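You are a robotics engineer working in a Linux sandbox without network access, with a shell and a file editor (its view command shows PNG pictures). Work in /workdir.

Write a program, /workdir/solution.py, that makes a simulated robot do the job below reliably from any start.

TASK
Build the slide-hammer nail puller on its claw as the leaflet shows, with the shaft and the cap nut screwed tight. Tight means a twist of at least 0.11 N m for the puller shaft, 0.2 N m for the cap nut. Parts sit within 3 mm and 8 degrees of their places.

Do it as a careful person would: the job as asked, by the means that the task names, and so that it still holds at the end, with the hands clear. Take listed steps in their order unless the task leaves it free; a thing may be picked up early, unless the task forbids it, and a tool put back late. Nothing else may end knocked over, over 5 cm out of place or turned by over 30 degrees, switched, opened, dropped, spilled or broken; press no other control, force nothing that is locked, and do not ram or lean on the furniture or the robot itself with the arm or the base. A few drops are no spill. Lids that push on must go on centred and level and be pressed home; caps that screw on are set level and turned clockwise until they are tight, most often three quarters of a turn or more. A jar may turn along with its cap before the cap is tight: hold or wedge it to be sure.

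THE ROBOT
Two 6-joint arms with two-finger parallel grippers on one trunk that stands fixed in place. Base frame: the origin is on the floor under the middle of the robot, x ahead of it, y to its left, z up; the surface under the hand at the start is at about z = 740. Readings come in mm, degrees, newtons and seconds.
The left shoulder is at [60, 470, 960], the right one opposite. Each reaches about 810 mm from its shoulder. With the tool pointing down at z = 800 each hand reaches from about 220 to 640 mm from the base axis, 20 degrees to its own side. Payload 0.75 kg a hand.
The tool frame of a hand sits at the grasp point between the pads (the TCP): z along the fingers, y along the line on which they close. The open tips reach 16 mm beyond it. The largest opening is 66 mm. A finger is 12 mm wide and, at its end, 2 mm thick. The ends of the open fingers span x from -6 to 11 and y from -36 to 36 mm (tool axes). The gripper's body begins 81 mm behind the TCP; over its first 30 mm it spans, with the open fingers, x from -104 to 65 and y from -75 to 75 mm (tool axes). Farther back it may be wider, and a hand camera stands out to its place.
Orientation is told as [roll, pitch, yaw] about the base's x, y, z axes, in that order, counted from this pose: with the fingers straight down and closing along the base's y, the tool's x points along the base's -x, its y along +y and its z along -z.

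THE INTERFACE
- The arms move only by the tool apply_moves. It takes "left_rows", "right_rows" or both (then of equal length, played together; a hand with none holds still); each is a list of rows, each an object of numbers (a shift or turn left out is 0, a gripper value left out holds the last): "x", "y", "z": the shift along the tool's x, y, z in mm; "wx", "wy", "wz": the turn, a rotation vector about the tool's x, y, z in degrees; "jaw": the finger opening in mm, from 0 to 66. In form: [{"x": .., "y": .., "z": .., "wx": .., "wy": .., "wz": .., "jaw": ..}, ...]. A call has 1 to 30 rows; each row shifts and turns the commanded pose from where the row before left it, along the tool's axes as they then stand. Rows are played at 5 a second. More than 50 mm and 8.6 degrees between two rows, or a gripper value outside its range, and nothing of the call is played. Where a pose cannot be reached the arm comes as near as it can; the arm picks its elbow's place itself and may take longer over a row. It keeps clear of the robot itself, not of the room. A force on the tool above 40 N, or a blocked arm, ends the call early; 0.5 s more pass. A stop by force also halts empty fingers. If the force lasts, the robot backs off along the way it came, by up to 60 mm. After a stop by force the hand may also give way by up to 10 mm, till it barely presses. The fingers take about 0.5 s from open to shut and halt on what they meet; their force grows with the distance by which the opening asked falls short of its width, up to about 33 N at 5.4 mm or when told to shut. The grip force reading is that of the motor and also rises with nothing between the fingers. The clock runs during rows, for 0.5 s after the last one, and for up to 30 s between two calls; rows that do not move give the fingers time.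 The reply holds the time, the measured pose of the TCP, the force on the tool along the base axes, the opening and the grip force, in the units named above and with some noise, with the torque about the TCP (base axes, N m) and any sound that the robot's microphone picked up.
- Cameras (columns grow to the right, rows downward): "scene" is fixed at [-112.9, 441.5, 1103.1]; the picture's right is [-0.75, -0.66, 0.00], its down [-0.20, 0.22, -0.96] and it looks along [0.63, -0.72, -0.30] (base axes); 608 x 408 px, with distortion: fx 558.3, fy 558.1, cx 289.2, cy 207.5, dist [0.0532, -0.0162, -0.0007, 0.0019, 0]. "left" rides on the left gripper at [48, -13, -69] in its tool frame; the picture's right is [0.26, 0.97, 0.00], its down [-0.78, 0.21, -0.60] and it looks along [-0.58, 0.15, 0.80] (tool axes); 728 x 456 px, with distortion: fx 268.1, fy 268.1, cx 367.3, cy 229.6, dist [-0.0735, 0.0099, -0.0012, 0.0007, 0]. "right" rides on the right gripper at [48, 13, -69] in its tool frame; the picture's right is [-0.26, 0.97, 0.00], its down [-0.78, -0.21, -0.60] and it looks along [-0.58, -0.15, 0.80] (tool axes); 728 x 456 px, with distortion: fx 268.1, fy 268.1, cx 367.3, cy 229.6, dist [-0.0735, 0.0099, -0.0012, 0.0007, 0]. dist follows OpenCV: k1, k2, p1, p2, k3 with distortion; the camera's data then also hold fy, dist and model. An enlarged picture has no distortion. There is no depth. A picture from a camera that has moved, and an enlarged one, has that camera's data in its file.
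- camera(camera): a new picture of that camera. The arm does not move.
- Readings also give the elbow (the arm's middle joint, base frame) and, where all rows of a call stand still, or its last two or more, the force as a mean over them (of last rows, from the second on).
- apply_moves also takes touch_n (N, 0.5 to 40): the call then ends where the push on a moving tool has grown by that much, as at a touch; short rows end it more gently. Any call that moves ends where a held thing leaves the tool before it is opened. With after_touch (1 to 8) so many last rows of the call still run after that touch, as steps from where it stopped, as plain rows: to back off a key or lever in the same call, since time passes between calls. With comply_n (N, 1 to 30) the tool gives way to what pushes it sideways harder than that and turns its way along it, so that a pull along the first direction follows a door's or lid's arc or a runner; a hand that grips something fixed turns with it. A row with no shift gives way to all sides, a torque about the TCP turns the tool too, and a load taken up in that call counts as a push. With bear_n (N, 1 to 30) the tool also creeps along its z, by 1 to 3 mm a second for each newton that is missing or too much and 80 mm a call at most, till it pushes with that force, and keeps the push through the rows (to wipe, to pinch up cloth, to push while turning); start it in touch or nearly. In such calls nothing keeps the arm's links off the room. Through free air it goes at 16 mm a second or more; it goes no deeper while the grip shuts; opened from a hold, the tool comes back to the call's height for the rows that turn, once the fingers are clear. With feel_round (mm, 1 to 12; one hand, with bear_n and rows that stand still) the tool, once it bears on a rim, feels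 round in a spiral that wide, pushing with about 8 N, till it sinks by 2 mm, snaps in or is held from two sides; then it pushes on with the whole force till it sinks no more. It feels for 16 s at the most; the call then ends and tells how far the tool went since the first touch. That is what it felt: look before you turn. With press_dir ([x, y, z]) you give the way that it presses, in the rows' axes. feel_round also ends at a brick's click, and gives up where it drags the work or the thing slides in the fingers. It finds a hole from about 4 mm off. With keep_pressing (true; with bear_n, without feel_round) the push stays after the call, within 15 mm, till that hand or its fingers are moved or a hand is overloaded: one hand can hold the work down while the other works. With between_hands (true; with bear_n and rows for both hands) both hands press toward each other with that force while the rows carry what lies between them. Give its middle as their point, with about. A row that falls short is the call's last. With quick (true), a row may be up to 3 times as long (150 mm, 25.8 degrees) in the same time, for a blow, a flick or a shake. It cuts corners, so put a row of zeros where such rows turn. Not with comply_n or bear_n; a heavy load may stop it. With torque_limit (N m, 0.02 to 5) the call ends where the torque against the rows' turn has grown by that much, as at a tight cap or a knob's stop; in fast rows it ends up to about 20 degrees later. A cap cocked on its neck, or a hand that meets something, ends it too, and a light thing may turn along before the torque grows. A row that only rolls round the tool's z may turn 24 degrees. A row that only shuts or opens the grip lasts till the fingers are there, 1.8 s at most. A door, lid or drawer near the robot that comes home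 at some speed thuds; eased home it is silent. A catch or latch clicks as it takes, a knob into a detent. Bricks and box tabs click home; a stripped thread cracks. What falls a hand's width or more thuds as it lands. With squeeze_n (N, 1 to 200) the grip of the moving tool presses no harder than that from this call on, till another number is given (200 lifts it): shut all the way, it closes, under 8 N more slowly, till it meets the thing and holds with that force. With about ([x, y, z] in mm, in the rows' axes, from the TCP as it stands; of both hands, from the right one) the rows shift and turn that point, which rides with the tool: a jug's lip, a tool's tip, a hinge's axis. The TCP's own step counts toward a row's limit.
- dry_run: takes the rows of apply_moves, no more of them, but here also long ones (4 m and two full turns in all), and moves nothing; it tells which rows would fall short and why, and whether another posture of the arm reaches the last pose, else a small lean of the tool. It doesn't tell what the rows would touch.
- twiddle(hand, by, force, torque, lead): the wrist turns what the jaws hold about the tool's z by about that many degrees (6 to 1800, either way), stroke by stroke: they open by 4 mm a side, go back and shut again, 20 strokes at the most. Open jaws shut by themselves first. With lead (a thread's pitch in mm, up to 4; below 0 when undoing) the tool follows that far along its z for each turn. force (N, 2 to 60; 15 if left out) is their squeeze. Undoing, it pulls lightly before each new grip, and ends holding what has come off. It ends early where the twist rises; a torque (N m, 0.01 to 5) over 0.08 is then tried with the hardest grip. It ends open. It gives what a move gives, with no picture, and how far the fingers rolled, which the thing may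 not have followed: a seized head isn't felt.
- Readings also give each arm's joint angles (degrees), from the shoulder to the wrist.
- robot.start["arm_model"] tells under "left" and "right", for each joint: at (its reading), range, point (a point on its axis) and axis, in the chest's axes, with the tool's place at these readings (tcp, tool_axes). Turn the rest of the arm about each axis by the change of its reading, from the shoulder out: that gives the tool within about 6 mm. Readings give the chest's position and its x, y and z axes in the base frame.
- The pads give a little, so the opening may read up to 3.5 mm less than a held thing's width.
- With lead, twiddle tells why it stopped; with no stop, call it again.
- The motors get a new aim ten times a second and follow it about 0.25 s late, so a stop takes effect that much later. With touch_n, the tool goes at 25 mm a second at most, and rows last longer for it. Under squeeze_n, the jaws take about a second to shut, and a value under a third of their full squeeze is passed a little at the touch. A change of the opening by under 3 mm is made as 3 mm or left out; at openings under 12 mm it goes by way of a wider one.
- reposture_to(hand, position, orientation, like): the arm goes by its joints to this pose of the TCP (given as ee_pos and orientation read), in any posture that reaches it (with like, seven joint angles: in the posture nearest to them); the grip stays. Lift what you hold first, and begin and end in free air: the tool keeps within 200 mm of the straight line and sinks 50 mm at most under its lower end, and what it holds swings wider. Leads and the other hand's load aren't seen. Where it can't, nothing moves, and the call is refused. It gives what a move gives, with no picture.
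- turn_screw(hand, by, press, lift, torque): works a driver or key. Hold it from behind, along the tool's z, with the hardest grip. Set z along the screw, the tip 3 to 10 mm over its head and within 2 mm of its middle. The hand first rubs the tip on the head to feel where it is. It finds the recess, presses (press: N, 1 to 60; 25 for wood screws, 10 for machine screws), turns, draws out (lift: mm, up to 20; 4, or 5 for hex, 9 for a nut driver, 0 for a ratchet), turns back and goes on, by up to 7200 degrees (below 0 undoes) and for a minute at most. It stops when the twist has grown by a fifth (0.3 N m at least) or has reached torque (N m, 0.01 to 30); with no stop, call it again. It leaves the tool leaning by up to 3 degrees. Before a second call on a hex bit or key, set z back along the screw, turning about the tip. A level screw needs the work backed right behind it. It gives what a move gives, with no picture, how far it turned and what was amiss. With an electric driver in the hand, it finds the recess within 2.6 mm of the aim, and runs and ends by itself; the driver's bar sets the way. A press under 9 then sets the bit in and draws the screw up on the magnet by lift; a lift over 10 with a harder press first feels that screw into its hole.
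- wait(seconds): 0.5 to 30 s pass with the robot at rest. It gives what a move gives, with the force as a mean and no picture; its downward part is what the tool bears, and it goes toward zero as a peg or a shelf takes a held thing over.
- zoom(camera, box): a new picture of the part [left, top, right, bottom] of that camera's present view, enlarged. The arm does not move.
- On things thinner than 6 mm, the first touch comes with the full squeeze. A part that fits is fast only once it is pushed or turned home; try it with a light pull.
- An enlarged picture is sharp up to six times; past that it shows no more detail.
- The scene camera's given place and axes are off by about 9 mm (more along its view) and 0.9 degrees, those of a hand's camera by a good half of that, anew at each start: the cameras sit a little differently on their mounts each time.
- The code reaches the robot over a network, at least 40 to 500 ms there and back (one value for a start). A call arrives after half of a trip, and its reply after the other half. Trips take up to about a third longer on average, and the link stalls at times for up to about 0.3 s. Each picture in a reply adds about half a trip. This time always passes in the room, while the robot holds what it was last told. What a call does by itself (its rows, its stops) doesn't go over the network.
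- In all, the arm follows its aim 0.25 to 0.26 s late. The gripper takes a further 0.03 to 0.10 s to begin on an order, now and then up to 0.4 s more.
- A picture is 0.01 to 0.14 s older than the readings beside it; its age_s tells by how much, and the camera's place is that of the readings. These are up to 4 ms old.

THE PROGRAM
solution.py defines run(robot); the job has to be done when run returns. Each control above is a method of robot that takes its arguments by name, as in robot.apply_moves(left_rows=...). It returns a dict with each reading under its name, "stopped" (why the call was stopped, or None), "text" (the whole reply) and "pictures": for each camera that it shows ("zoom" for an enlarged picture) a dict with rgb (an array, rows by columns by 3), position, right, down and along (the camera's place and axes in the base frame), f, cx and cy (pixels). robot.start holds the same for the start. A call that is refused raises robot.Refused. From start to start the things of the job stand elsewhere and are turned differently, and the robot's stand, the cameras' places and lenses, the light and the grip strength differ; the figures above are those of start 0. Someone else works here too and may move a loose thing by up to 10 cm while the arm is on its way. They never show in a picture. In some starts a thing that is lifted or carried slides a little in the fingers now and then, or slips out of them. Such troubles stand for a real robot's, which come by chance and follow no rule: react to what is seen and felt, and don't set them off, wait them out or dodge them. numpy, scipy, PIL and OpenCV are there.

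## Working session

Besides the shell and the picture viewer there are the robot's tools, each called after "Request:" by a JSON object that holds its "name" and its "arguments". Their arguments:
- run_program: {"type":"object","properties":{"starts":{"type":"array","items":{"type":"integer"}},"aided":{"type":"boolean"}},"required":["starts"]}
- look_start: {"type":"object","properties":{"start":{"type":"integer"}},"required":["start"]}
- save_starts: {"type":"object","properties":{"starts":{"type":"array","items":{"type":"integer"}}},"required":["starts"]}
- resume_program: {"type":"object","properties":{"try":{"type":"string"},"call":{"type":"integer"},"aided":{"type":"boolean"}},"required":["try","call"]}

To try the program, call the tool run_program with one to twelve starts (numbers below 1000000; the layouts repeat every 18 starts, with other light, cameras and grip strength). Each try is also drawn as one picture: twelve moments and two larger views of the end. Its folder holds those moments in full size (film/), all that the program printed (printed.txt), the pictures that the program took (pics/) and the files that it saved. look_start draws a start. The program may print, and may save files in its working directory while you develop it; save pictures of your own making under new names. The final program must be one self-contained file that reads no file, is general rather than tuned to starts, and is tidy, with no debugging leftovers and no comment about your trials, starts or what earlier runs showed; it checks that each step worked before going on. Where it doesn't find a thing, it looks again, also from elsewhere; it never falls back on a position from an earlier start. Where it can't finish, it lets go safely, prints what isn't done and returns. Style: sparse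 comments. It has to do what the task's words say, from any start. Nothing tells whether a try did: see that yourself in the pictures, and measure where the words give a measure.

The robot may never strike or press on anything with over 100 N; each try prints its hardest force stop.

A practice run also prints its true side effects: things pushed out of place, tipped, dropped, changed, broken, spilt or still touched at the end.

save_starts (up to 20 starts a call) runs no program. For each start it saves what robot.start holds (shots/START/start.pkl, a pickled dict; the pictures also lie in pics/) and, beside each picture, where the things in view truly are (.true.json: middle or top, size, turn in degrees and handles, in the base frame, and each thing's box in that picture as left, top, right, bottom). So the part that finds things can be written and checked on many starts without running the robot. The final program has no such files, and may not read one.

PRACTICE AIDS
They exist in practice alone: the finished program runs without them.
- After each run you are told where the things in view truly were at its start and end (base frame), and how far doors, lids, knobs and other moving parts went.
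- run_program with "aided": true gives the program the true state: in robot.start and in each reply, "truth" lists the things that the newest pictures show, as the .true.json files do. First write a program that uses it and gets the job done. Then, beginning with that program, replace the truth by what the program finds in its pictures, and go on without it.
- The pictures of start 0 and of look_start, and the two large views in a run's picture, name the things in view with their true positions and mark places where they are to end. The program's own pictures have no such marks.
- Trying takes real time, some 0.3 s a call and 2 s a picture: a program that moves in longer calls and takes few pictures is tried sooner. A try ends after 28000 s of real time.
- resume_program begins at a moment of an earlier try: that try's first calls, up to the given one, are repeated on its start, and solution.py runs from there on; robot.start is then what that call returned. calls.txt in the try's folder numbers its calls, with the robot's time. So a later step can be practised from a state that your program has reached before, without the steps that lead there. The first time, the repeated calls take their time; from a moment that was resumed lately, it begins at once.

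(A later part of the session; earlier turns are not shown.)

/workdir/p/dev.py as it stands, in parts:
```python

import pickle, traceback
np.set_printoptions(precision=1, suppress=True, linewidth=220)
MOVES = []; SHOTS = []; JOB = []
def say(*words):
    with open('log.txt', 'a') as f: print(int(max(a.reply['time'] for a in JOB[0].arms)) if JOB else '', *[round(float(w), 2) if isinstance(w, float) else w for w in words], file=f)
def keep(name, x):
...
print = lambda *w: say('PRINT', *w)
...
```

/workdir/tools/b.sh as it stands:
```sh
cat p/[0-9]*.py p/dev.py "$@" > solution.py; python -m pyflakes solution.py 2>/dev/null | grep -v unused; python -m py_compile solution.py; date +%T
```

```bash
cd /workdir; cat p/7room.py; sed -n 1,200p p/8job.py
```

```text
# ---------------------------------------------------------------- keeping clear

def hand_points(jaw):
    """Points on the hand, in its tool axes."""
    fingers = [(16, -1.3, 8.7, 2), (2, -6, 13, 9), (-12, -11, 21, 17), (-28, -18, 30, 26), (-45, -25, 38, 36), (-60, -25, 38, 36)]
    points = [(x, side * (jaw / 2 + y), z) for z, a, b, thick in fingers for side in (-1, 1)
              for x in np.linspace(a, b, 2 + int(b - a) // 25) for y in np.linspace(0, thick, 2 + thick // 25)]
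    for box in [(np.linspace(-43, 43, 7), np.linspace(-75, 75, 11), [-74]), ([-43, 43], np.linspace(-75, 75, 6), [-110]),
                (np.linspace(-98, -56, 4), [-25, 0, 25], [-95]), ([-104], [-25, 0, 25], [-115, -140, -165]),
                ([48], [-25, 0, 25], [-69]), ([70], [-30, -10, 10, 30], [-85, -110])]:
        points += itertools.product(*box)
    return np.array(points, float)


def arm_balls(arm, q):
    """Middles and radii of balls that cover the arm behind the hand."""
    p, R, wrist, elbow = arm.links(q)
    balls = [wrist + R[..., 2] * d for d in (70, 35)] + [wrist + (elbow - wrist) * t for t in np.linspace(0, 1, 8)]
    return np.stack(balls, -2), np.r_[45, 45, np.full(8, 42)]


class Room:
    """What the arms have to keep clear of: a height map, the turned things and each other."""

    def __init__(self, arms, heights, things):
        self.arms, self.heights, self.things, self.field = arms, heights, things, None

    def cut(self, cells, height):
        self.heights[cells] = np.minimum(self.heights[cells], height)
        self.field = None

    def lower_than(self, height, size):
        """Where on the bench's grid nothing is as high as this."""
        return cv2.resize(1. * (ndimage.maximum_filter(self.heights, size) < TABLE + height), GRID.shape[1::-1])

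    def gap(self, X, spare=None):
        """Distances from the things; those in spare count as so much farther away."""
        if self.field is None:
            solid = TABLE + 3 * CELL * np.arange(70) < self.heights[..., None]
            self.field = ndimage.distance_transform_edt(~solid, 3 * CELL).astype(np.float32) - 1.5 * CELL
        cells = (X - np.r_[GRID[0, 0], TABLE]) / (3 * CELL)
        gap = ndimage.map_coordinates(self.field, np.moveaxis(cells, -1, 0), order=1, mode='nearest')
        for thing in self.things:
            if thing.origin is not None:
                near = norm(X - thing.middle(), axis=-1) < thing.height / 2 + 100
                gap[near] = np.minimum(gap[near], thing.gap(X[near]) + (spare or {}).get(thing, 0))
        return gap

    def other(self, arm):
        return self.arms[arm is self.arms[0]]

    def clearance(self, arm, q, jaw, spare=None, close=False):
        """The least gap at each pose. Close to the work, the fingertips may come right down to the bench."""
        points = hand_points(jaw)
        if arm.load and not close:
            points = np.r_[points, arm.load.shell()]
        p, R = arm.links(q)[:2]
        balls, radii = arm_balls(arm, q)
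        X = np.concatenate([p[..., None, :] + points @ inv(R), balls], -2)
        radii = np.r_[np.zeros(len(points)), radii]
        floor = X[..., 2] - TABLE
        if close:
            floor = np.where(floor > 0.3 + 0.1 * np.r_[16 - points[:, 2], radii[len(points):] * 11], np.inf, 0)
        gap = np.minimum(self.gap(X, spare), floor)
        other = self.other(arm)
        p, R = other.pose()
        balls, sizes = arm_balls(other, other.q)
        for ball, size in zip(np.r_[p - np.outer([10, 45, 105], R[:, 2]), balls], np.r_[45, 72, 115, sizes]):
            if other not in (spare or {}) and norm(X[..., ::8, :] - ball, axis=-1).min() < size + 150:
                gap = np.minimum(gap, norm(X - ball, axis=-1) - size - 15)
        return (gap - radii).min(-1)

    def route(self, arm, goal, jaw):
        """A short joint path to the goal that keeps well clear of all, and the gaps along it."""
        nodes = [arm.goal, goal]
        for q in nodes[:2]:
            p, R = arm.links(q)[:2]
            back = unit((arm.shoulder - p) * [1, 1, 0])
            side = np.cross(UP, back)
            outs = 0, 110 * back, 70 * side, -70 * side, -90 * R[:, 2]
            shifts = [up * UP + out for up in (0, 50, 140, 290) for out in outs][1:]
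            ends = arm.solve(p + shifts, R, np.sign(q[4]))
            nodes += list(ends[arm.usable(ends) & (abs(ends - q).max(1) < 2)]) + [np.r_[q[0], HOME[1:]]]
        nodes = np.array(nodes)
        spare = self.clearance(arm, nodes, jaw)
        nodes = nodes[(spare > 12) | (np.arange(len(nodes)) < 2)]
        cost, known = norm((nodes[:, None] - nodes) * REACH, axis=2) + 40, {}
        while True:
            onward, stops = dijkstra(cost, indices=1, return_predecessors=True)[1], [0]
            while stops[-1] != 1:
                stops.append(onward[stops[-1]])
            legs = list(zip(stops, stops[1:]))
            if all(leg in known for leg in legs):
                break
            for a, b in set(legs) - set(known):
                q = joint_line(nodes[a], nodes[b])
                gap = self.clearance(arm, q, jaw)
                known[a, b], known[b, a] = (q, gap), (q[::-1], gap[::-1])
                risk = (np.maximum(28 - gap, 0) / 7) ** 2 + 30 * np.maximum(6 - gap, 0) ** 2
                cost[a, b] = cost[b, a] = cost[a, b] * (1 + risk.mean())
        path, gaps = (np.concatenate(column) for column in zip(*(known[leg] for leg in legs)))
        if gaps.min() < 15: say('ROUTE', arm.name, gaps.min(), spare[:2], len(legs), len(known) // 2)  #dbg
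        if gaps.min() < min(4, spare[:2].min() - 3):
            raise Trouble(f'no clear way for the {arm.name} arm')
        return path, gaps

    def travel(self, arm, goal, jaw=None):
        for top_speed in np.array([1, 0.5, 0.3, 0.2]) * (0.25 if arm.load and arm.load.heavy else 1):
            if abs(arm.q - goal).max() < 3 * DEG and jaw in (None, arm.jaw):
                return
            path, gaps = self.route(arm, goal, jaw or arm.jaw)
            speed = np.minimum(np.maximum(ndimage.minimum_filter(gaps, 5) / 32, 0.3), top_speed)
            if not arm.follow(paced(path, speed), jaw) and abs(arm.q - goal).max() < 12 * DEG:
                return
            say('OFF', arm.name, (arm.q - goal) / DEG, goal / DEG)  #dbg
            arm.goal = arm.q
        raise Trouble(f'the {arm.name} arm does not get to its place')

    def look(self, arm, point, cost, elevation, distances=(240, 290, 340), jaw=None):
        """Turns the arm's camera on the point, along the azimuth of least cost that it can take."""
        az, el, far = np.array(list(itertools.product(range(0, 360, 10), elevation + np.array([0, 9, 18]), distances))).T
        ray = (rot(2, az * DEG) @ rot(1, el * DEG))[..., 0]
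        R = tool(az + 10 * arm.side, 72 - el)
        q = arm.solve(point - far[:, None] * ray - R @ arm.mount[:3], R)
        costs = np.where(arm.usable(q), cost(az) + 0.7 * el + far / 15 + 4 * norm(q - arm.q, axis=1), np.inf)
        for i in np.argsort(costs)[:min(150, np.isfinite(costs).sum())]:
            sight = point - np.arange(40, far[i], 8)[:, None] * ray[i]
            if self.clearance(arm, q[i], jaw or arm.jaw) > 25 and self.gap(sight).min() > 9:
                self.travel(arm, q[i], jaw)
                return az[i]
        raise Trouble(f'the {arm.name} camera gets no clear view')


class Way:
    """A straight way, along an axis through base, for a spot that rides with the tool.

    The hand swings round the axis as it goes, which keeps its soft joints from sticking.
    """

    def __init__(self, arm, spot, hold, base, axis, marks, swings):
        self.arm, self.spot, self.hold, self.base, self.axis = arm, spot, hold, base, axis
        self.marks, self.swings = marks, np.array(swings, float)
        self.azimuth, self.bend, self.score, self.height, self.offset = 0., 1, -np.inf, marks[-1], np.zeros(3)

    def joints(self, height, azimuth=None):
        azimuth = self.azimuth + np.interp(height, self.marks, self.swings) if azimuth is None else azimuth
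        R = frame(self.axis) @ rot(2, azimuth * DEG) @ self.hold
        return self.arm.solve(self.base + self.offset + np.multiply.outer(height, self.axis) - R @ self.spot, R, self.bend)

    def plan(self, room, azimuths, jaw, spare, cost, margin=7):
        """Takes the azimuth, swing and wrist bend with the most room and the easiest posture."""
        heights = np.unique(np.r_[self.marks, np.arange(self.marks[0], self.marks[-1], 25)])
        best = self.azimuth, self.swings, self.bend
        for swings, self.bend in itertools.product((self.swings, -self.swings), (1, -1)):
            q = self.joints(heights, azimuths[:, None] + np.interp(heights, self.marks, swings))
            good = self.arm.usable(q).all(1) & (abs(np.diff(q, axis=1)).max((1, 2)) < 1)
            if good.any():
                gap, q = room.clearance(self.arm, q[good], jaw, spare, close=True).min(1), abs(q[good]) / DEG
                ease = np.minimum(q[..., 4].min(1), 30) / 4 + np.minimum(q[..., 2].min(1), 55) / 5 - q[..., 3].max(1) / 30
                score = np.where(gap > margin, np.minimum(gap, 18) + ease - cost(azimuths[good] + swings[-2]), -np.inf)
                if score.max() > self.score:
                    self.score, best = score.max(), (azimuths[good][score.argmax()], swings, self.bend)
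        (self.azimuth, self.swings, self.bend), self.jaw = best, jaw
        return self

    def reached(self):
        p, R = self.arm.pose()
        return p + R @ self.spot - self.base

    def bearing(self):
        return self.azimuth + np.interp(self.height, self.marks, self.swings)

    def twist(self):
        """The torque about the axis that holds back a clockwise turn."""
        lever = (self.arm.pose()[0] - self.base) / 1000
        return (self.arm.get('wrist_torque') + np.cross(lever, self.arm.get('wrist_force'))) @ self.axis

    def go(self, height, step=4., steer=0.6, level=0., give=np.inf):
        """Moves in steps, steering out part of the miss sideways and lengthways. False if held up by more than give."""
        for h in np.linspace(self.height, height, int(abs(height - self.height) / step + 0.75) + 1)[1:]:
            path = self.joints(np.linspace(self.height, h, 2 + int(abs(h - self.height) / 10 + 0.7))[1:])
            if not np.isfinite(path).all():
                raise Trouble(f'the {self.arm.name} arm is out of reach')
            stopped = self.arm.follow(path, hold=0)
            lag = self.reached() @ self.axis - h
            say('  way', round(h, 1), self.reached() - h * self.axis, self.offset, self.arm.get('wrist_force'), self.arm.get('opening'))  #dbg
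            self.height = h + lag if stopped else h
            if stopped or lag > give:
                return False
            self.offset = self.offset - steer * (self.reached() - (h + lag) * self.axis) - level * lag * self.axis
        return True

    def begin(self, room, jaw=None):
        self.height = self.marks[-1]
        room.travel(self.arm, self.joints(self.height), jaw)

    def sidle(self, room, azimuth, jaw):
        """Brings the open fingers to the way's present height from the side."""
        self.offset = 12 * UP - 55 * rot(2, azimuth * DEG)[:, 0]
        room.travel(self.arm, self.joints(self.height, azimuth), jaw)
        self.arm.slide(-self.offset)
        self.offset = np.zeros(3)

    def stroke(self, room, jaw, spare, bent=14, through=None):
        """The longest run of azimuths, clockwise, that the hand can orbit at its present height."""
        azimuths = (heading(self.base - self.arm.shoulder) if through is None else through) + np.arange(130, -131, -5.)
        q = self.joints(np.full(len(azimuths), self.height), azimuths)
        good = self.arm.usable(q, bent)
        good[1:] &= abs(np.diff(q, axis=0)).max(1) < 0.7
        if good.any():
            good[good] = room.clearance(self.arm, q[good], jaw, spare, close=True) > 8
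        good[26] |= through is not None
        runs = ndimage.label(good)[0]
        run = runs[26] if through is not None else np.bincount(runs, good).argmax()
        azimuths = azimuths[good & (runs == run)]
        return azimuths[abs(azimuths - np.median(azimuths)) <= 70] if len(azimuths) else azimuths

    def orbit(self, start, end, sink=0.):
        t = np.linspace(0, 1, int(abs(end - start) / 8) + 2)[1:]
        path, self.height = self.joints(self.height - sink * t, start + (end - start) * t), self.height - sink
        if not np.isfinite(path).all() or self.arm.follow(path, hold=0):
            raise Trouble(f'the {self.arm.name} hand was stopped while turning')


# ---------------------------------------------------------------- the job

SURVEY = [(260, 350, 1010, 60, 50, 60), (500, 310, 1000, 50, 40, -60), (500, 340, 1020, 100, 50, 60),
          (510, 140, 990, 30, 20, 0), (410, 30, 990, -30, 40, -60), (280, 60, 980, 30, -10, 0),
          (400, 80, 990, 10, 10, 0), (290, 20, 990, 10, 50, 60), (420, 300, 990, 0, 5, 0),
          (270, 300, 990, 0, -10, 0), (270, 310, 1030, 20, 40, -60)]
PAD = np.array([3.7, 0, 7])
AROUND = np.arange(0., 360, 8)

# How to turn a part: where and how wide the fingers hold it, the tilts and least wrist bends to choose from,
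# the stroke that is enough, the degrees between readings, and the twist or the spread of the fingers that means tight.
Hold = namedtuple('Hold', 'along width tilts bents stroke step twist spread')
BY_ROD = Hold(100, 11.5, (55, 65, 75, 85), (14,), 140, 24, 0.08, np.inf)
BY_HEXAGON = Hold(15, 17.5, (50, 55, 60, 64, 68), (14, 7), 70, 5, 0.17, 0.8)
BY_CAP = Hold(9, 27, (48, 54, 60, 90), (14,), 140, 14, 0.24, np.inf)


def across(azimuth, shunned, weight=50):
    """A cost that is low across the azimuth, and high along the shunned one."""
    return lambda az: weight * (np.cos((az - azimuth) * DEG) ** 2 + 4 * (np.cos((az - shunned) * DEG) > 0.55))


def ends(part, origin, axis):
    """A pose, and for a ring on its side the same pose counted from its other end."""
    return [(origin, axis)] + [(origin + part.height * axis, -axis)] * bool(part.bore and abs(axis[2]) < 0.7)


class Job:
    def __init__(self, robot):
        self.robot, self.arms = robot, [Arm(robot, 'left'), Arm(robot, 'right')]
        self.parts, self.built = kit(), []
        self.shaft, self.cap = self.parts[0], self.parts[-1]
        self.stud, self.rest = Part('stud', 20, 12, profile=STUD), Part('rest', 30, 112)
        self.stud.steps = [(10, -20, 0), (4, 0, 12)]
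        self.room, self.last_pick, self.stroke_ends = None, None, []

    def nearest(self, point):
        return min(self.arms, key=lambda arm: norm(arm.shoulder - point))

    def post(self, part):
        return self.stud if part is self.shaft else self.shaft

    def seat(self, part):
        """Where the part belongs, counted along its post."""
        if part is self.shaft:
            return 0.
        wide = part.bore > 5
        below = self.parts[1:self.parts.index(part)]
        return (HEX if wide else SHOULDER) + sum(p.height for p in below if (p.bore > 5) == wide)

    def height(self, part):
        """How high the part is on its post; infinite if it is not on it."""
        post = self.post(part)
        on = part.origin is not None and part.upright() and norm(np.cross(part.origin - post.origin, post.axis)) < 8
        return (part.origin - post.origin) @ post.axis if on else np.inf

    def seated(self, part):
        return self.height(part) < self.seat(part) + 2.5

    # ------------------------------------------------------------ finding things

    def photograph(self, shift):
        for arm in self.arms:
            arm.follow(paced(joint_line(arm.goal, HOME)), 66)
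        views = []
        for arm in self.arms:
            own = []
            for x, y, z, azimuth, tilt, roll in SURVEY:
                q = arm.solve(np.array([x, y * arm.side, z]) + shift, tool(-azimuth * arm.side, tilt, -roll * arm.side))
                if not arm.follow(paced(joint_line(arm.goal, q)), hold=2):
                    own.append(View(self.robot.camera(camera=arm.name)['pictures'][arm.name]))
                    own[-1].q = arm.q
                    arm.note_mount(own[-1])
            arm.follow(paced(joint_line(arm.goal, HOME)))
            arm.free = mask_fingers(own)
            for view in own:
                view.free = arm.free
                views.append(arm.adopt(view, view.q))
        return views

    def map_bench(self, views):
        features = calibrate(self.arms, views)
        found = find_upright(self.parts[1:], views, rise=4)
        if len(found) < 5:
            raise Trouble('too few of the parts are seen')
        level_bench(self.arms, views, np.array([origin for _, origin in found]))
        box = find_plate(views)
        guess = np.r_[box[0], CLAW_TOP]
        self.stud.origin, _, share = fit(STUD, best_views(views, guess), guess, shift=(9, 9, 1))
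        if share < 0.35:
            raise Trouble('the stud of the claw is not seen')
        self.room = Room(self.arms, carve(views, features), self.parts + [self.stud, self.rest])
        corner = abs((GRID[::3, ::3] - box[0]) @ rot(2, box[2] * DEG)[:2, :2])
        self.room.cut(np.all(corner < np.array(box[1]) / 2 + 10, -1), TABLE + 18)
        for part, origin in find_upright(self.parts[1:], views, rise=0):
            part.origin = origin
        self.find_shaft(views, 0.3)

    def survey(self):
        """Calibrates the arms and finds the claw, the parts and all that is in the way."""
        views = []
        for shift in (0, 0, 0), (-25, 0, 20), (10, 0, -15):
            views += self.photograph(shift)
            try:
                self.map_bench(views)
                break
            except Trouble as trouble:
                print(f'Looking again: {trouble}.')
        else:
            raise GiveUp('the claw and the parts were not found')
        for part in sorted(self.parts, key=lambda p: p.origin is None):
            if part.origin is None:
                part.near = self.stud.origin + [-80, -60, 0]
                self.search(part)
            self.room.cut(part.gap(level(TABLE + 6, 3)) < 16 + 0.3 * part.height * part.upright(), TABLE)
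        if self.shaft.origin[2] > TABLE + 14:
            self.rest.origin, self.rest.axis = self.shaft.at(31) - 8 * UP, self.shaft.axis
            self.room.cut(self.rest.gap(level(TABLE + 6, 3)) < 16, TABLE)

    def find_shaft(self, views, floor):
        lying = find_lying(self.shaft, views, (TABLE + 20, TABLE + 8), self.room.lower_than(60, 11))
        if lying and lying[0][0] > floor:
            _, self.shaft.origin, self.shaft.axis = lying[0]

    def pictures(self, point, elevation, reach=None, swing=0):
        """Pictures of a point from up to three sides, enlarged if a reach is given."""
        arm, views = self.nearest(point), []
        self.room.travel(self.room.other(arm), HOME)
        sides = heading(point - arm.shoulder) + swing + np.array([-70, 0, 70])
        for azimuth in sides[::1 if wrap((arm.facing() - sides[1]) * DEG) < 0 else -1]:
            with contextlib.suppress(Trouble):
                self.room.look(arm, point, lambda az: abs(wrap((az - azimuth) * DEG)) / DEG, elevation, jaw=66)
                views.append(arm.zoom(point, reach) if reach else arm.picture())
                if not reach:
                    views[-1].free = arm.free
        return views

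    def search(self, part):
        """Looks for a part on its post if it was last near there, then round that place, then over all the bench."""
        post, near = self.post(part), part.near if part.origin is None else part.middle()
        if post.origin is not None and post.upright() and norm((near - post.origin)[:2]) < 45:
            if self.find_on_post(part):
                return
        part.origin, part.near = None, near
        others = [np.array([x, y, TABLE]) for x in (300, 530) for y in (-390, -160, 70, 300)]
        tried = [(p.middle(), p.radius + min(part.radius, part.height / 2) - 5)
                 for p in self.parts + [self.stud] if p.origin is not None and p.upright()]
        for swing, elevation in (0, 48), (35, 62):
            for place in [np.r_[near[:2], TABLE]] + sorted(others, key=lambda p: norm(p - near)):
                views = self.pictures(place, elevation, swing=swing)
                shot('search', self.nearest(place), part, views, place, UP, 0)  #dbg
                if len(views) > 1:
                    self.identify(part, views, tried)
                if part.origin is not None:
                    return
            tried = [(spot, gap) for spot, gap in tried if spot[2] > TABLE]
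        raise GiveUp(f'the {part.name} is nowhere to be seen')

    def identify(self, part, views, tried):
        """Takes a close look at the likeliest spots in the pictures."""
        if part is self.shaft:
            self.find_shaft(views, 0.25)
            if part.origin is not None:
                part.origin, part.axis, share = fit(part.profile, views, part.origin, part.axis, (5, 8, 8), (4, 2))
                shot('lying', views[0].arm, part, views, part.origin, part.axis, share)  #dbg
                part.origin = part.origin if share > 0.3 else None
            return
        standing = [origin * [1, 1, 0] + TABLE * UP for _, origin in find_upright([part], views, avoid=tried, rise=0)]
        looks = 0
        for spot in standing + blobs(part, views, self.room.lower_than(45, 1)):
            if looks < 3 and all(norm((spot - place)[:2]) > gap for place, gap in tried):
                looks += 1
                tried.append((spot, 12))
                close = self.pictures(spot + part.radius * UP, 40, 20 + np.hypot(part.radius, part.height / 2))
                share, origin, axis = find_resting(part, close, spot)
                shot('resting', self.nearest(spot), part, close, origin, axis, share)  #dbg
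                if share > 0.45 and len(close) > 1:
                    part.origin, part.axis = origin, axis
                    return

    def sighted(self, part, views, height, span, hidden=None):
        """Whether the pictures show the part, rather than the bare post, about so high. Notes its place if so."""
        post, r = self.post(part), 6 if height < SHOULDER - 5 else 4
        origin, axis, share = fit(part.profile, views, post.at(height), post.axis, (3, 3, span), hidden=hidden)
        bare = STUD if post is self.stud else [(r, height), (r, min(height + part.height, post.height))]
        foot = origin - (origin - post.origin) @ post.axis * post.axis
        rival = fit(bare, views, foot, post.axis, (2.5, 2.5, 0), hidden=hidden)[2]
        shot('seated', views[0].arm, part, views, origin, axis, share)  #dbg
        say('sighted', part.name, share, rival, (origin - post.origin) @ post.axis - self.seat(part))  #dbg
        if share > max(0.35, rival):
            part.origin, part.axis = origin, axis
        return share > max(0.35, rival)

    def find_on_post(self, part):
        post = self.post(part)
        part.origin, part.axis = post.at(self.seat(part)), post.axis
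        for height in [self.seat(part) + 3] + [SHOULDER] * (part.bore > 5):
            size = min(part.height, 60) / 2
```

```bash
cd /workdir; sed -n 200,660p p/8job.py
```

```text
            size = min(part.height, 60) / 2
            views = self.pictures(post.at(height + size), 12, 22 + max(size, part.radius))
            if views and self.sighted(part, views, height, 6):
                return True
        part.origin, part.near = None, post.origin
        return False

    def check_seat(self, arm, part):
        """Looks from where the hand is, and if that leaves a doubt, from all sides."""
        post, size = self.post(part), min(part.height, 60) / 2
        views = [arm.zoom(post.at(self.seat(part) + size), 17 + max(size, part.radius))]
        if not (self.sighted(part, views, self.seat(part) + 1, 3.5, arm.hides) and self.seated(part)):
            if not (self.find_on_post(part) and self.seated(part)):
                raise Trouble(f'the {part.name} is not down in its place')

    def confirm(self, arm, part):
        """Checks and refines the part's place from close above it."""
        if part is self.shaft:
            views = [arm.picture()]
            like = likeness(laid_out(views, part.middle()[2] + 2)[0], part.colour)
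            share, middle, angle = match_lying(part, like, part.middle()[:2], heading(part.axis) * DEG, (3, 6, 2))
            axis = rot(2, angle - heading(part.axis) * DEG) @ part.axis
            origin = np.r_[middle, part.middle()[2]] - axis * part.height / 2
        else:
            views = [arm.zoom(part.middle(), part.radius + 14)]
            spans = ((6, 6, 0.5), (0, 0)) if part.upright() else ((6, 0.5, 6), (0, 6))
            origin, axis, share = fit(part.profile, views, part.origin, part.axis, *spans, arm.hides)
        shot('confirm', arm, part, views, origin, axis, share)  #dbg
        if share < (0.15 if part is self.shaft else 0.4):
            raise Trouble(f'the {part.name} is no longer where it was')
        part.origin, part.axis = origin, axis

    # ------------------------------------------------------------ planning

    def opening(self, part, margin=7):
        return 2 * part.radius + 6 + 2 * min(margin, 7)

    def spare(self):
        return {**dict.fromkeys(self.built + [self.stud], 99), self.shaft: 5}

    def grip_way(self, arm, part, tilt, origin, axis, margin=7):
        """The best way down to a part in this pose, with the fingers at this tilt to its axis.

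        Only the shaft is given the part of the margin that is over 7.
        """
        standing = np.sign(axis[2]) * (abs(axis[2]) > 0.7)
        pad = np.array([3.7, 0, 11 if part.height < 15 or part is self.shaft and origin[2] < TABLE + 14 else 8])
        lowest = 1.5 + 5 * np.sin(tilt * DEG) + (16 - pad[2]) * abs(np.cos(tilt * DEG))
        along = 82 if part is self.shaft else max(0.53 * part.height, lowest * abs(standing))
        hover = 28 + (part.height - along if standing else 12 + part.radius)
        along = part.height - along if standing < 0 else along
        stance = frame(standing * UP) if standing else frame(axis) @ rot(2, -90 * DEG)
        swing = 12 if standing else 6
        way = Way(arm, pad, stance @ tool(0, tilt), origin + along * axis, UP, [0, 27, hover], [0, swing, swing])
        way.pose, way.stance, way.along = (origin, axis), stance, along
        way.grasp = pad - along * tool(0, tilt)[2], tool(0, tilt)
        spare = {self.shaft: min(7 - margin, 0), part: 99, self.room.other(arm): 99, self.rest: 99 * (part is self.shaft)}

        def missed(azimuths):
            return 10 * np.sum(np.cos(np.subtract.outer(azimuths, part.misses) * DEG) > 0.9, -1)
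        return way.plan(self.room, AROUND if standing else np.zeros(1), self.opening(part, margin), spare, missed, min(margin, 7))

    def mount_way(self, arm, part, spot, hold, spare=()):
        """The best way down over the stud or the shaft for a part that is held like this."""
        post = self.post(part)
        top = post.height
        if part.bore > 5:
            marks, swings = [self.seat(part), SHOULDER - 6, SHOULDER + 20, top - 4, top + 32], [0, 0, 11, 11, 26]
        else:
            marks, swings = [np.clip(self.seat(part), 4, top - 8), top - 4, top + 32], [0, 0, 15]
        way = Way(arm, spot, hold, post.origin, post.axis, marks, swings)
        sight = heading(post.origin - self.room.other(arm).shoulder)
        spare = {**self.spare(), **dict.fromkeys(spare, 99)}
        return way.plan(self.room, AROUND, self.opening(part), spare, across(sight, sight, 10))

    def direct_grip(self, part, origin, axis, margin):
        """The best grip from which the same hand can also mount the part, or None."""
        if part is self.shaft:
            tilts = 75, 62
        elif axis[2] < 0.7:
            tilts = 52, 60, 70, 82
        else:
            tilts = (50,) if part.bore > 5 else (48, 38, 26)
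        options = []
        for arm, tilt, pose in itertools.product(self.arms, tilts, ends(part, origin, axis)):
            way = self.grip_way(arm, part, tilt, *pose, margin)
            if way.score > -np.inf:
                score = way.score + self.mount_way(arm, part, *way.grasp, [part, self.room.other(arm)]).score
                options.append((score - norm(self.stud.origin - arm.shoulder) / 30, way))
        score, way = max(options, key=lambda option: option[0], default=(-np.inf, None))
        return way if score > -np.inf else None

    def handy(self, part, origin, axis):
        """Whether the part could be taken from there with room to spare once its turn has come."""
        earlier = [(p, p.origin, p.axis) for p in self.parts[:self.parts.index(part)]]
        for p, _, _ in earlier:
            p.origin, p.axis = self.stud.origin if p is self.shaft else None, UP
        way = self.direct_grip(part, origin, axis, 17)
        for p, *pose in earlier:
            p.origin, p.axis = pose
        return way is not None

    def free_poses(self, part):
        """Poses on the open bench, the handiest first. A part that has fallen over may also be laid on its side."""
        X = level(TABLE + 12, 12).reshape(-1, 3)
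        X = X[(X[:, 0] > self.stud.origin[0] - 180) & (norm(X - self.stud.origin, axis=1) < 300)]
        gap = self.room.gap(X)
        order = np.argsort(norm(X - self.nearest(self.stud.origin).shoulder, axis=1) / 15 + abs(X[:, 1]) / 15 - np.minimum(gap, 75))
        places = X[order][gap[order] > 38] - 12 * UP
        if part is not self.shaft:
            yield from ((place, UP) for place in places[:30])
        if part.axis[2] < 0.7:
            for place, axis in itertools.product(places[:30:3], rot(2, np.arange(8) * np.pi / 4)[..., 0]):
                origin = place + part.radius * UP - axis * part.height / 2
                if self.room.gap(origin + np.linspace(0, part.height, 9)[:, None] * axis, {part: 99}).min() > 25:
                    yield origin, axis

    def relay_ways(self, part, margin):
        """A grip, and a way to a free place from which the part can be taken for mounting; or None."""
        tilts = (10, 20, 30, 40, 48, 55) if part.axis[2] > 0.7 else (140, 144) if part.upright() else (50, 55, 70, 90, 115)
        grips = [(self.grip_way(arm, part, tilt, *pose, margin), tilt)
                 for arm in self.arms for tilt in tilts for pose in ends(part, part.origin, part.axis)]
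        grips = sorted((g for g in grips if g[0].score > -np.inf), key=lambda g: -g[0].score)
        for pose in self.free_poses(part) if grips else ():
            pairs = ((way, self.grip_way(way.arm, part, tilt, *pose)) for way, tilt in grips)
            pair = next((pair for pair in pairs if pair[1].score > -np.inf), None)
            if pair and self.handy(part, *pose):
                return pair
        return None

    # ------------------------------------------------------------ handling

    def make_room(self, arm, point):
        other = self.room.other(arm)
        p = other.pose()[0]
        if norm((p - point)[:2]) < 230 or norm((p - self.stud.origin)[:2]) < 110 or p[2] < TABLE + 220:
            self.room.travel(other, HOME)

    def come_down(self, way):
        way.go(14, 15, 0.9, 0.8)
        way.go(3.5, 3.5, 0.6, 0.4)
        way.go(0)
        if way.reached()[2] > 1.3:
            way.go(-min(way.reached()[2], 4))

    def pick(self, way, part):
        arm, self.last_pick, (part.origin, part.axis) = way.arm, way, way.pose
        self.make_room(arm, way.base)
        way.begin(self.room, way.jaw)
        self.confirm(arm, part)
        way.base, way.pose = part.at(way.along), (part.origin, part.axis)
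        self.come_down(way)
        width = arm.grip(0, squeeze_n=part.squeeze)
        if not -6 < width - (12 if part is self.shaft else 2 * part.radius) < 2:
            note('missed', arm, part)  #dbg
            arm.release(way.jaw)
            way.go(way.marks[-1], 80, 0)
            part.misses.append(way.azimuth)
            raise Trouble(f'the fingers missed the {part.name}')
        arm.take(part, part.origin, part.axis, centred=True)
        note('picked', arm, part)  #dbg
        way.go(way.marks[-1] + 10, 80, 0)
        if part.heavy:
            arm.bias = np.clip(arm.goal - arm.q, -2 * DEG, 2 * DEG)

    def put_down(self, way, part):
        arm, (origin, axis) = way.arm, way.pose
        way.spot, way.hold, way.base = part.spot, way.stance @ part.hold, origin
        self.make_room(arm, origin)
        way.begin(self.room)
        self.come_down(way)
        way.go(way.height - 2)
        part.origin, part.axis = np.r_[arm.held()[0][:2], origin[2]], axis
        arm.release(way.jaw)
        way.go(way.marks[-1], 80, 0)
        self.confirm(arm, part)

    def relay(self, part, margin=7):
        """Moves the part to a better place. False if there is no way to."""
        ways = self.relay_ways(part, margin)
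        if ways:
            say('relay', part.name, ways[0].pose, ways[1].pose)  #dbg
            self.pick(ways[0], part)
            self.put_down(ways[1], part)
        return bool(ways)

    def fetch(self, part):
        """Takes the part up in a grip fit for mounting and returns the arm."""
        for margin in 7, 2, 7:
            way = self.direct_grip(part, part.origin, part.axis, 17) or self.direct_grip(part, part.origin, part.axis, margin)
            if way:
                self.pick(way, part)
                return way.arm
            if not self.relay(part, margin):
                foot = part.middle()[2] - (part.height / 2 if part.upright() else part.radius)
                self.room.cut((part.gap(level(foot, 3)) < 28) & (self.room.heights < TABLE + 35), foot - 3)
        raise Trouble(f'no hand can get at the {part.name}')

    def measure(self, way, part, views, sideways):
        """Sees how the held part lies in the fingers now. False if the pictures do not show it."""
        arm, slant = way.arm, 7 if part is self.shaft else 12
        steady, shifted = (fit(part.profile, views, *arm.held(), (wide, wide, deep), (lean, lean), arm.hides)
                           for wide, deep, lean in ((sideways, 9, 2), (1.5 * sideways, 17, slant)))
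        origin, axis, share = shifted if shifted[2] > steady[2] + 0.06 else steady
        shot('align', arm, part, views, origin, axis, share)  #dbg
        if share > 0.3:
            arm.take(part, origin, axis)
            way.spot, way.hold = part.spot, part.hold
        return share > 0.3

    def align(self, way, part, swing):
        """Measures the held part and the tip that it goes on. False if either is not seen."""
        arm, other, post = way.arm, self.room.other(way.arm), self.post(part)
        tip, facing, size = post.at(post.height), arm.facing(), min(part.height, 70) / 2
        first = self.room.look(other, tip, across(facing + swing, facing), 10)
        views = [other.zoom(tip + (4 + size) * UP, 24 + size)]
        if post is self.stud:
            self.room.look(other, tip, across(first, facing), 10)
        views.append((other if post is self.stud else arm).zoom(tip + (4 + size) * UP, 24 + size))
        bare = max(self.seat(part), post.height - 45)
        profile = STUD if post is self.stud else [(4, bare)] + [corner for corner in ROD if corner[1] > bare]
        foot, _, share = fit(profile, views, post.origin, post.axis, (5 + abs(swing) / 10,) * 2 + (2,), hidden=arm.hides)
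        say('post', share, foot - post.origin, foot + post.axis * post.height - self.stud.origin)  #dbg
        if share < 0.27 or not self.measure(way, part, views, 5):
            return False
        tip = foot + post.axis * post.height
        if post is self.shaft:
            post.axis = unit(tip - post.origin)
        post.origin = tip - post.axis * post.height
        way.base, way.axis = post.origin, post.axis
        return True

    def thread(self, way, part):
        """Brings the held part's bore down over the tip of its post."""
        top, swings = self.post(part).height, itertools.cycle((0, 30, -30))
        swing, other = next(swings), self.room.other(way.arm)
        for _ in range(7):
            way.go(top + 17, 15, 0.9, 0.8)
            way.go(top + 10, 3.5, 0.6, 0.5)
            before = way.reached()
            if not self.align(way, part, swing):
                swing = next(swings)
            elif norm(way.reached() - before) < 2.5:
                way.go(top + 3, 3.5, 0.6, 0.3)
                if part.bore:
                    if way.go(max(top - 11, self.seat(part)), 3.5, 0.5, give=4.5):
                        return
                else:
                    depth = top - self.seat(part) - part.thread
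                    way.go(top - depth - 3, 3, 0.5, give=4.5)
                    if part is self.shaft:
                        self.measure(way, part, [other.zoom(self.stud.at(30), 50)], 1.5)
                    note(f'threaded {way.reached()}', way.arm, part)  #dbg
                    if way.reached() @ way.axis < top - depth + 3:
                        return
            way.go(top + 32, 30, 0)
        raise Trouble(f'the {part.name} does not go on')

    def bring(self, part):
        """Fetches the part and sets it over the tip of its post."""
        arm = self.fetch(part)
        way = self.mount_way(arm, part, part.spot, part.hold)
        if way.score == -np.inf:
            self.room.travel(self.room.other(arm), HOME)
            way = self.mount_way(arm, part, part.spot, part.hold)
        if way.score == -np.inf:
            raise Trouble(f'the {part.name} cannot be brought to its place')
        say('mount', part.name, arm.name, way.azimuth, way.swings, way.bend, round(way.score, 1))  #dbg
        way.begin(self.room)
        self.thread(way, part)
        return way

    def take_again(self, part):
        """Grips a ring that has caught on the shaft."""
        arm, height = self.nearest(part.origin), self.height(part)
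        self.room.travel(self.room.other(arm), HOME)
        way = self.mount_way(arm, part, PAD + 2 * UP - 0.6 * part.height * tool(0, 50)[2], tool(0, 50), [part])
        if way.score == -np.inf:
            raise Trouble(f'no hand can get at the {part.name}')
        way.base, way.height = part.origin - height * way.axis, height + 10
        way.sidle(self.room, way.bearing(), way.jaw)
        way.go(height, 3.5, 0.7, 0.6)
        arm.grip(0, squeeze_n=part.squeeze)
        arm.take(part, part.origin, part.axis, centred=True)
        way.spot, way.hold, way.base = part.spot, part.hold, self.shaft.origin
        return way

    def slide_down(self, way, part):
        seat = self.seat(part)
        if part.bore > 5 and way.height > SHOULDER - 8:
            for attempt in range(7):
                way.go(SHOULDER + 20, 15, 0.3, 0.3, give=9)
                way.go(SHOULDER + 4, 4, 0.5, 0.3)
                if way.go(SHOULDER - 10, 3.5, 0.4, give=4.5):
                    break
                say('SHOULDER', attempt)  #dbg
                way.base = self.shaft.origin + rot(2, 2.4 * attempt)[:, 0] * (1 + 0.15 * attempt)
            else:
                raise Trouble(f'the {part.name} catches on the shoulder of the shaft')
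            way.base = self.shaft.origin
        if way.height > seat + 12:
            way.go(seat + 9, 12, 0.3, 0.2, give=9)
        way.go(seat - 2, 4, 0.3, give=6)
        if way.reached() @ way.axis > seat + 1.5:
            way.go(way.height - 3, 4, 0)
        note(f'down {way.reached() - seat * way.axis}', way.arm, part)  #dbg

    def let_go(self, arm, part):
        arm.release(self.opening(part))
        arm.slide(12 * UP - 55 * rot(2, arm.facing() * DEG)[:, 0])

    def free_hands(self, part):
        """Puts back what is held, unless it is on its post, and takes the fingers away from the post."""
        post = self.post(part)
        for arm in self.arms:
            if arm.load and post.gap(arm.held()[0]) > 0:
                self.put_down(self.last_pick, part)
            elif post.origin is not None and norm((arm.pose()[0] - post.origin)[:2]) < 40:
                self.let_go(arm, part)

    # ------------------------------------------------------------ screwing

    def start_thread(self, way, part):
        """Turns the held part back as far as the arm can go, then clockwise into its thread, and lets go."""
        self.room.travel(self.room.other(way.arm), HOME)
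        post, now = self.post(part), way.bearing()
        run = way.stroke(self.room, way.jaw, self.spare(), through=now)
        way.orbit(now, run[0])
        way.orbit(run[0], run[-1], 0.5)
        note('started', way.arm, part)  #dbg
        part.origin, part.axis = post.at(self.seat(part) + part.thread - (run[0] - run[-1]) / 360 * PITCH), post.axis
        way.arm.release(way.jaw)
        way.orbit(run[-1], now, -2)
        self.let_go(way.arm, part)

    def reach_for(self, part, hold):
        """Puts the open fingers round the mounted part, in the posture that gives the best stroke."""
        jaw, options = self.opening(part), []
        for arm, tilt, bend, bent in itertools.product(self.arms, hold.tilts, (1, -1), hold.bents):
            way = Way(arm, PAD, tool(0, tilt), part.at(hold.along), self.shaft.axis, [0], [0])
            way.bend = bend
            run = way.stroke(self.room, jaw, {**self.spare(), part: 99 if part is self.cap else 5, self.room.other(arm): 99}, bent)
            if len(run) > 4:
                worth = min(np.ptp(run), hold.stroke) + bent - tilt / 8 - norm(part.origin - arm.shoulder) / 20
                if hold is BY_HEXAGON and np.ptp(run) < 55:  # a short stroke that failed is next tried on another phase of the flats
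                    worth -= 15 * np.cos(6 * (run[-1] - np.array(self.stroke_ends)) * DEG).sum()
                options.append((worth, way, run))
        if not options:
            raise Trouble(f'there is no room to turn the {part.name}')
        _, way, run = max(options, key=lambda option: option[0])
        self.room.travel(self.room.other(way.arm), HOME)
        way.sidle(self.room, run[len(run) // 3], jaw)
        say('reach', part.name, way.arm.name, way.bend, round(heading(way.hold[[2, 0], 2] * [-1, 1])), run[0], run[-1], way.reached())  #dbg
        way.orbit(run[len(run) // 3], run[0])
        return way, run[0], run[-1]

    def screw(self, part, hold, degrees):
        """Turns the part clockwise, stroke by stroke, by up to so many degrees. Returns the arm and whether it got tight."""
        way, first, last = self.reach_for(part, hold)
        arm, firm = way.arm, 0
        marks = np.linspace(first, last, int((first - last) / hold.step + 1.9))
        frictions = []  # of the arm itself, felt on a stroke with open fingers
        for start, end in zip(marks, marks[1:]):
            way.offset = way.offset - 0.3 * (way.reached()[2] - way.height) * UP
            way.orbit(start, end)
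            frictions.append(way.twist())
        frictions = ndimage.median_filter(frictions, 3, mode='mirror')
        say('friction', (100 * frictions).round()); log = []  #dbg
        while degrees > 0 and firm < 2:
            way.orbit(end, first)
            way.offset = way.offset - 0.5 * (way.reached()[2] - way.height) * UP
            narrowest = arm.grip(0, squeeze_n=200)
            if abs(narrowest - hold.width) > 4:
                raise Trouble(f'the fingers missed the {part.name}')
            gripped = way.reached()
            for start, end, friction in zip(marks, marks[1:], frictions):
                sink = np.clip(self.height(part) - self.seat(part), 0, (start - end) / 360 * PITCH)
                way.orbit(start, end, sink)
                part.origin, degrees = part.at(-sink), degrees - (start - end)
                narrowest = min(narrowest, arm.get('opening'))
                resists = way.twist() - friction > hold.twist or arm.get('opening') - narrowest > hold.spread
                firm = firm + 1 if resists else 0
                log.append(round(100 * (way.twist() - friction)) + (0 if hold is not BY_HEXAGON else 1j * arm.get('opening')))  #dbg
                if firm == 2 or degrees <= 0 or norm((way.reached() - gripped)[:2]) > 8:
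                    break
            note(f'stroke {log} {gripped} {way.reached()}', arm, part); log = []  #dbg
            arm.grip(self.opening(part))
        way.orbit(end, (2 * first + last) / 3)
        self.let_go(arm, part)
        self.stroke_ends += [last] * (hold is BY_HEXAGON)
        return arm, firm == 2

    # ------------------------------------------------------------ the steps

    def set_out(self, part):
        """Moves a part now if the standing shaft would be in the way of getting it later."""
        if not self.handy(part, part.origin, part.axis):
            self.relay(part)

    def add_ring(self, part):
        if not self.seated(part):
            way = self.bring(part) if self.height(part) == np.inf else self.take_again(part)
            self.slide_down(way, part)
            self.let_go(way.arm, part)
            self.check_seat(way.arm, part)

    def add_screwed(self, part):
        if self.height(part) == np.inf:
            self.start_thread(self.bring(part), part)
        if part is self.shaft and self.height(part) > 1:
            self.screw(part, BY_ROD, self.height(part) / PITCH * 360 + 300)
        arm, tight = self.screw(part, BY_HEXAGON, 200) if part is self.shaft else self.screw(part, BY_CAP, 2900)
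        self.check_seat(arm, part)
        if not tight:
            raise Trouble(f'the {part.name} does not get tight')

    def persist(self, step, part):
        """Does a step. After a mishap it frees the hands, finds the part anew and goes on from there."""
        for attempt in range(9):
            try:
                if attempt:
                    self.free_hands(part)
                    self.search(part)
                return step(part)
            except (Trouble, self.robot.Refused) as trouble:
                print(f'Trying again: {trouble}.')
        raise GiveUp(f'all tries with the {part.name} failed')

    def finish(self):
        """Sets down whatever is still held and takes both hands clear."""
        for arm in self.arms:
            with contextlib.suppress(Trouble):
                if arm.load:
                    self.free_hands(arm.load)
            with contextlib.suppress(Trouble):
                if arm.load:
                    arm.slide((TABLE - arm.held()[0][2]) * UP, touch_n=8)
                    self.let_go(arm, arm.load or self.cap)
        for arm in self.arms if self.room else ():
            with contextlib.suppress(Trouble):
                self.free_hands(self.cap if self.built else self.shaft)
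                self.room.travel(arm, HOME)

    def run(self):
        try:
            self.survey()
            for part in self.parts[1:]:
                self.persist(self.set_out, part)
            for part in self.parts:
                self.persist(self.add_ring if part.bore else self.add_screwed, part)
                part.origin, part.axis = self.post(part).at(self.seat(part)), self.post(part).axis
                self.built.append(part)
            print('The nail puller is built, with the shaft and the cap nut tight.')
        except (GiveUp, Trouble, self.robot.Refused) as reason:
            print(f'Stopped: {reason}. Not done:', ', '.join(part.name for part in self.parts[len(self.built):]))
        finally:
            self.finish()


def run(robot):
    Job(robot).run()
```

```bash
cd /workdir; python - <<'E'
import re
s=open('p/dev.py').read()
s=s.replace("import pickle, traceback\n","import pickle, traceback, builtins\n").replace("as f: print(int(max","as f: builtins.print(int(max")
open('p/dev.py','w').write(s)
E
sh tools/b.sh; cat tools/sum.sh; mkdir -p /tmp/t && cd /tmp/t && python - <<'E'
import sys; sys.path.insert(0,'/workdir')
import solution as s
s.print('hello', 1.234)
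print(open('log.txt').read())
E
grep -n "Trying again\|def say" /workdir/solution.py
```

```text
08:41:11
# usage: sh tools/sum.sh 018
for d in /workdir/runs/$1_start*; do echo "== ${d##*/} $(tail -1 $d/log.txt)"; grep -E 'PRINT|OFF|Traceback|Error| arm stopped|SHOULDER|FINAL' $d/log.txt | grep -v 'is built\|held thing left' | sed "s/PRINT //; s/Trying again: the //; s/  */ /g; s/[(',]//g" | cut -c1-${2:-260} | head -${3:-12}; done
 PRINT hello 1.23

1643:                print(f'Trying again: {trouble}.')
1684:def say(*words):
```

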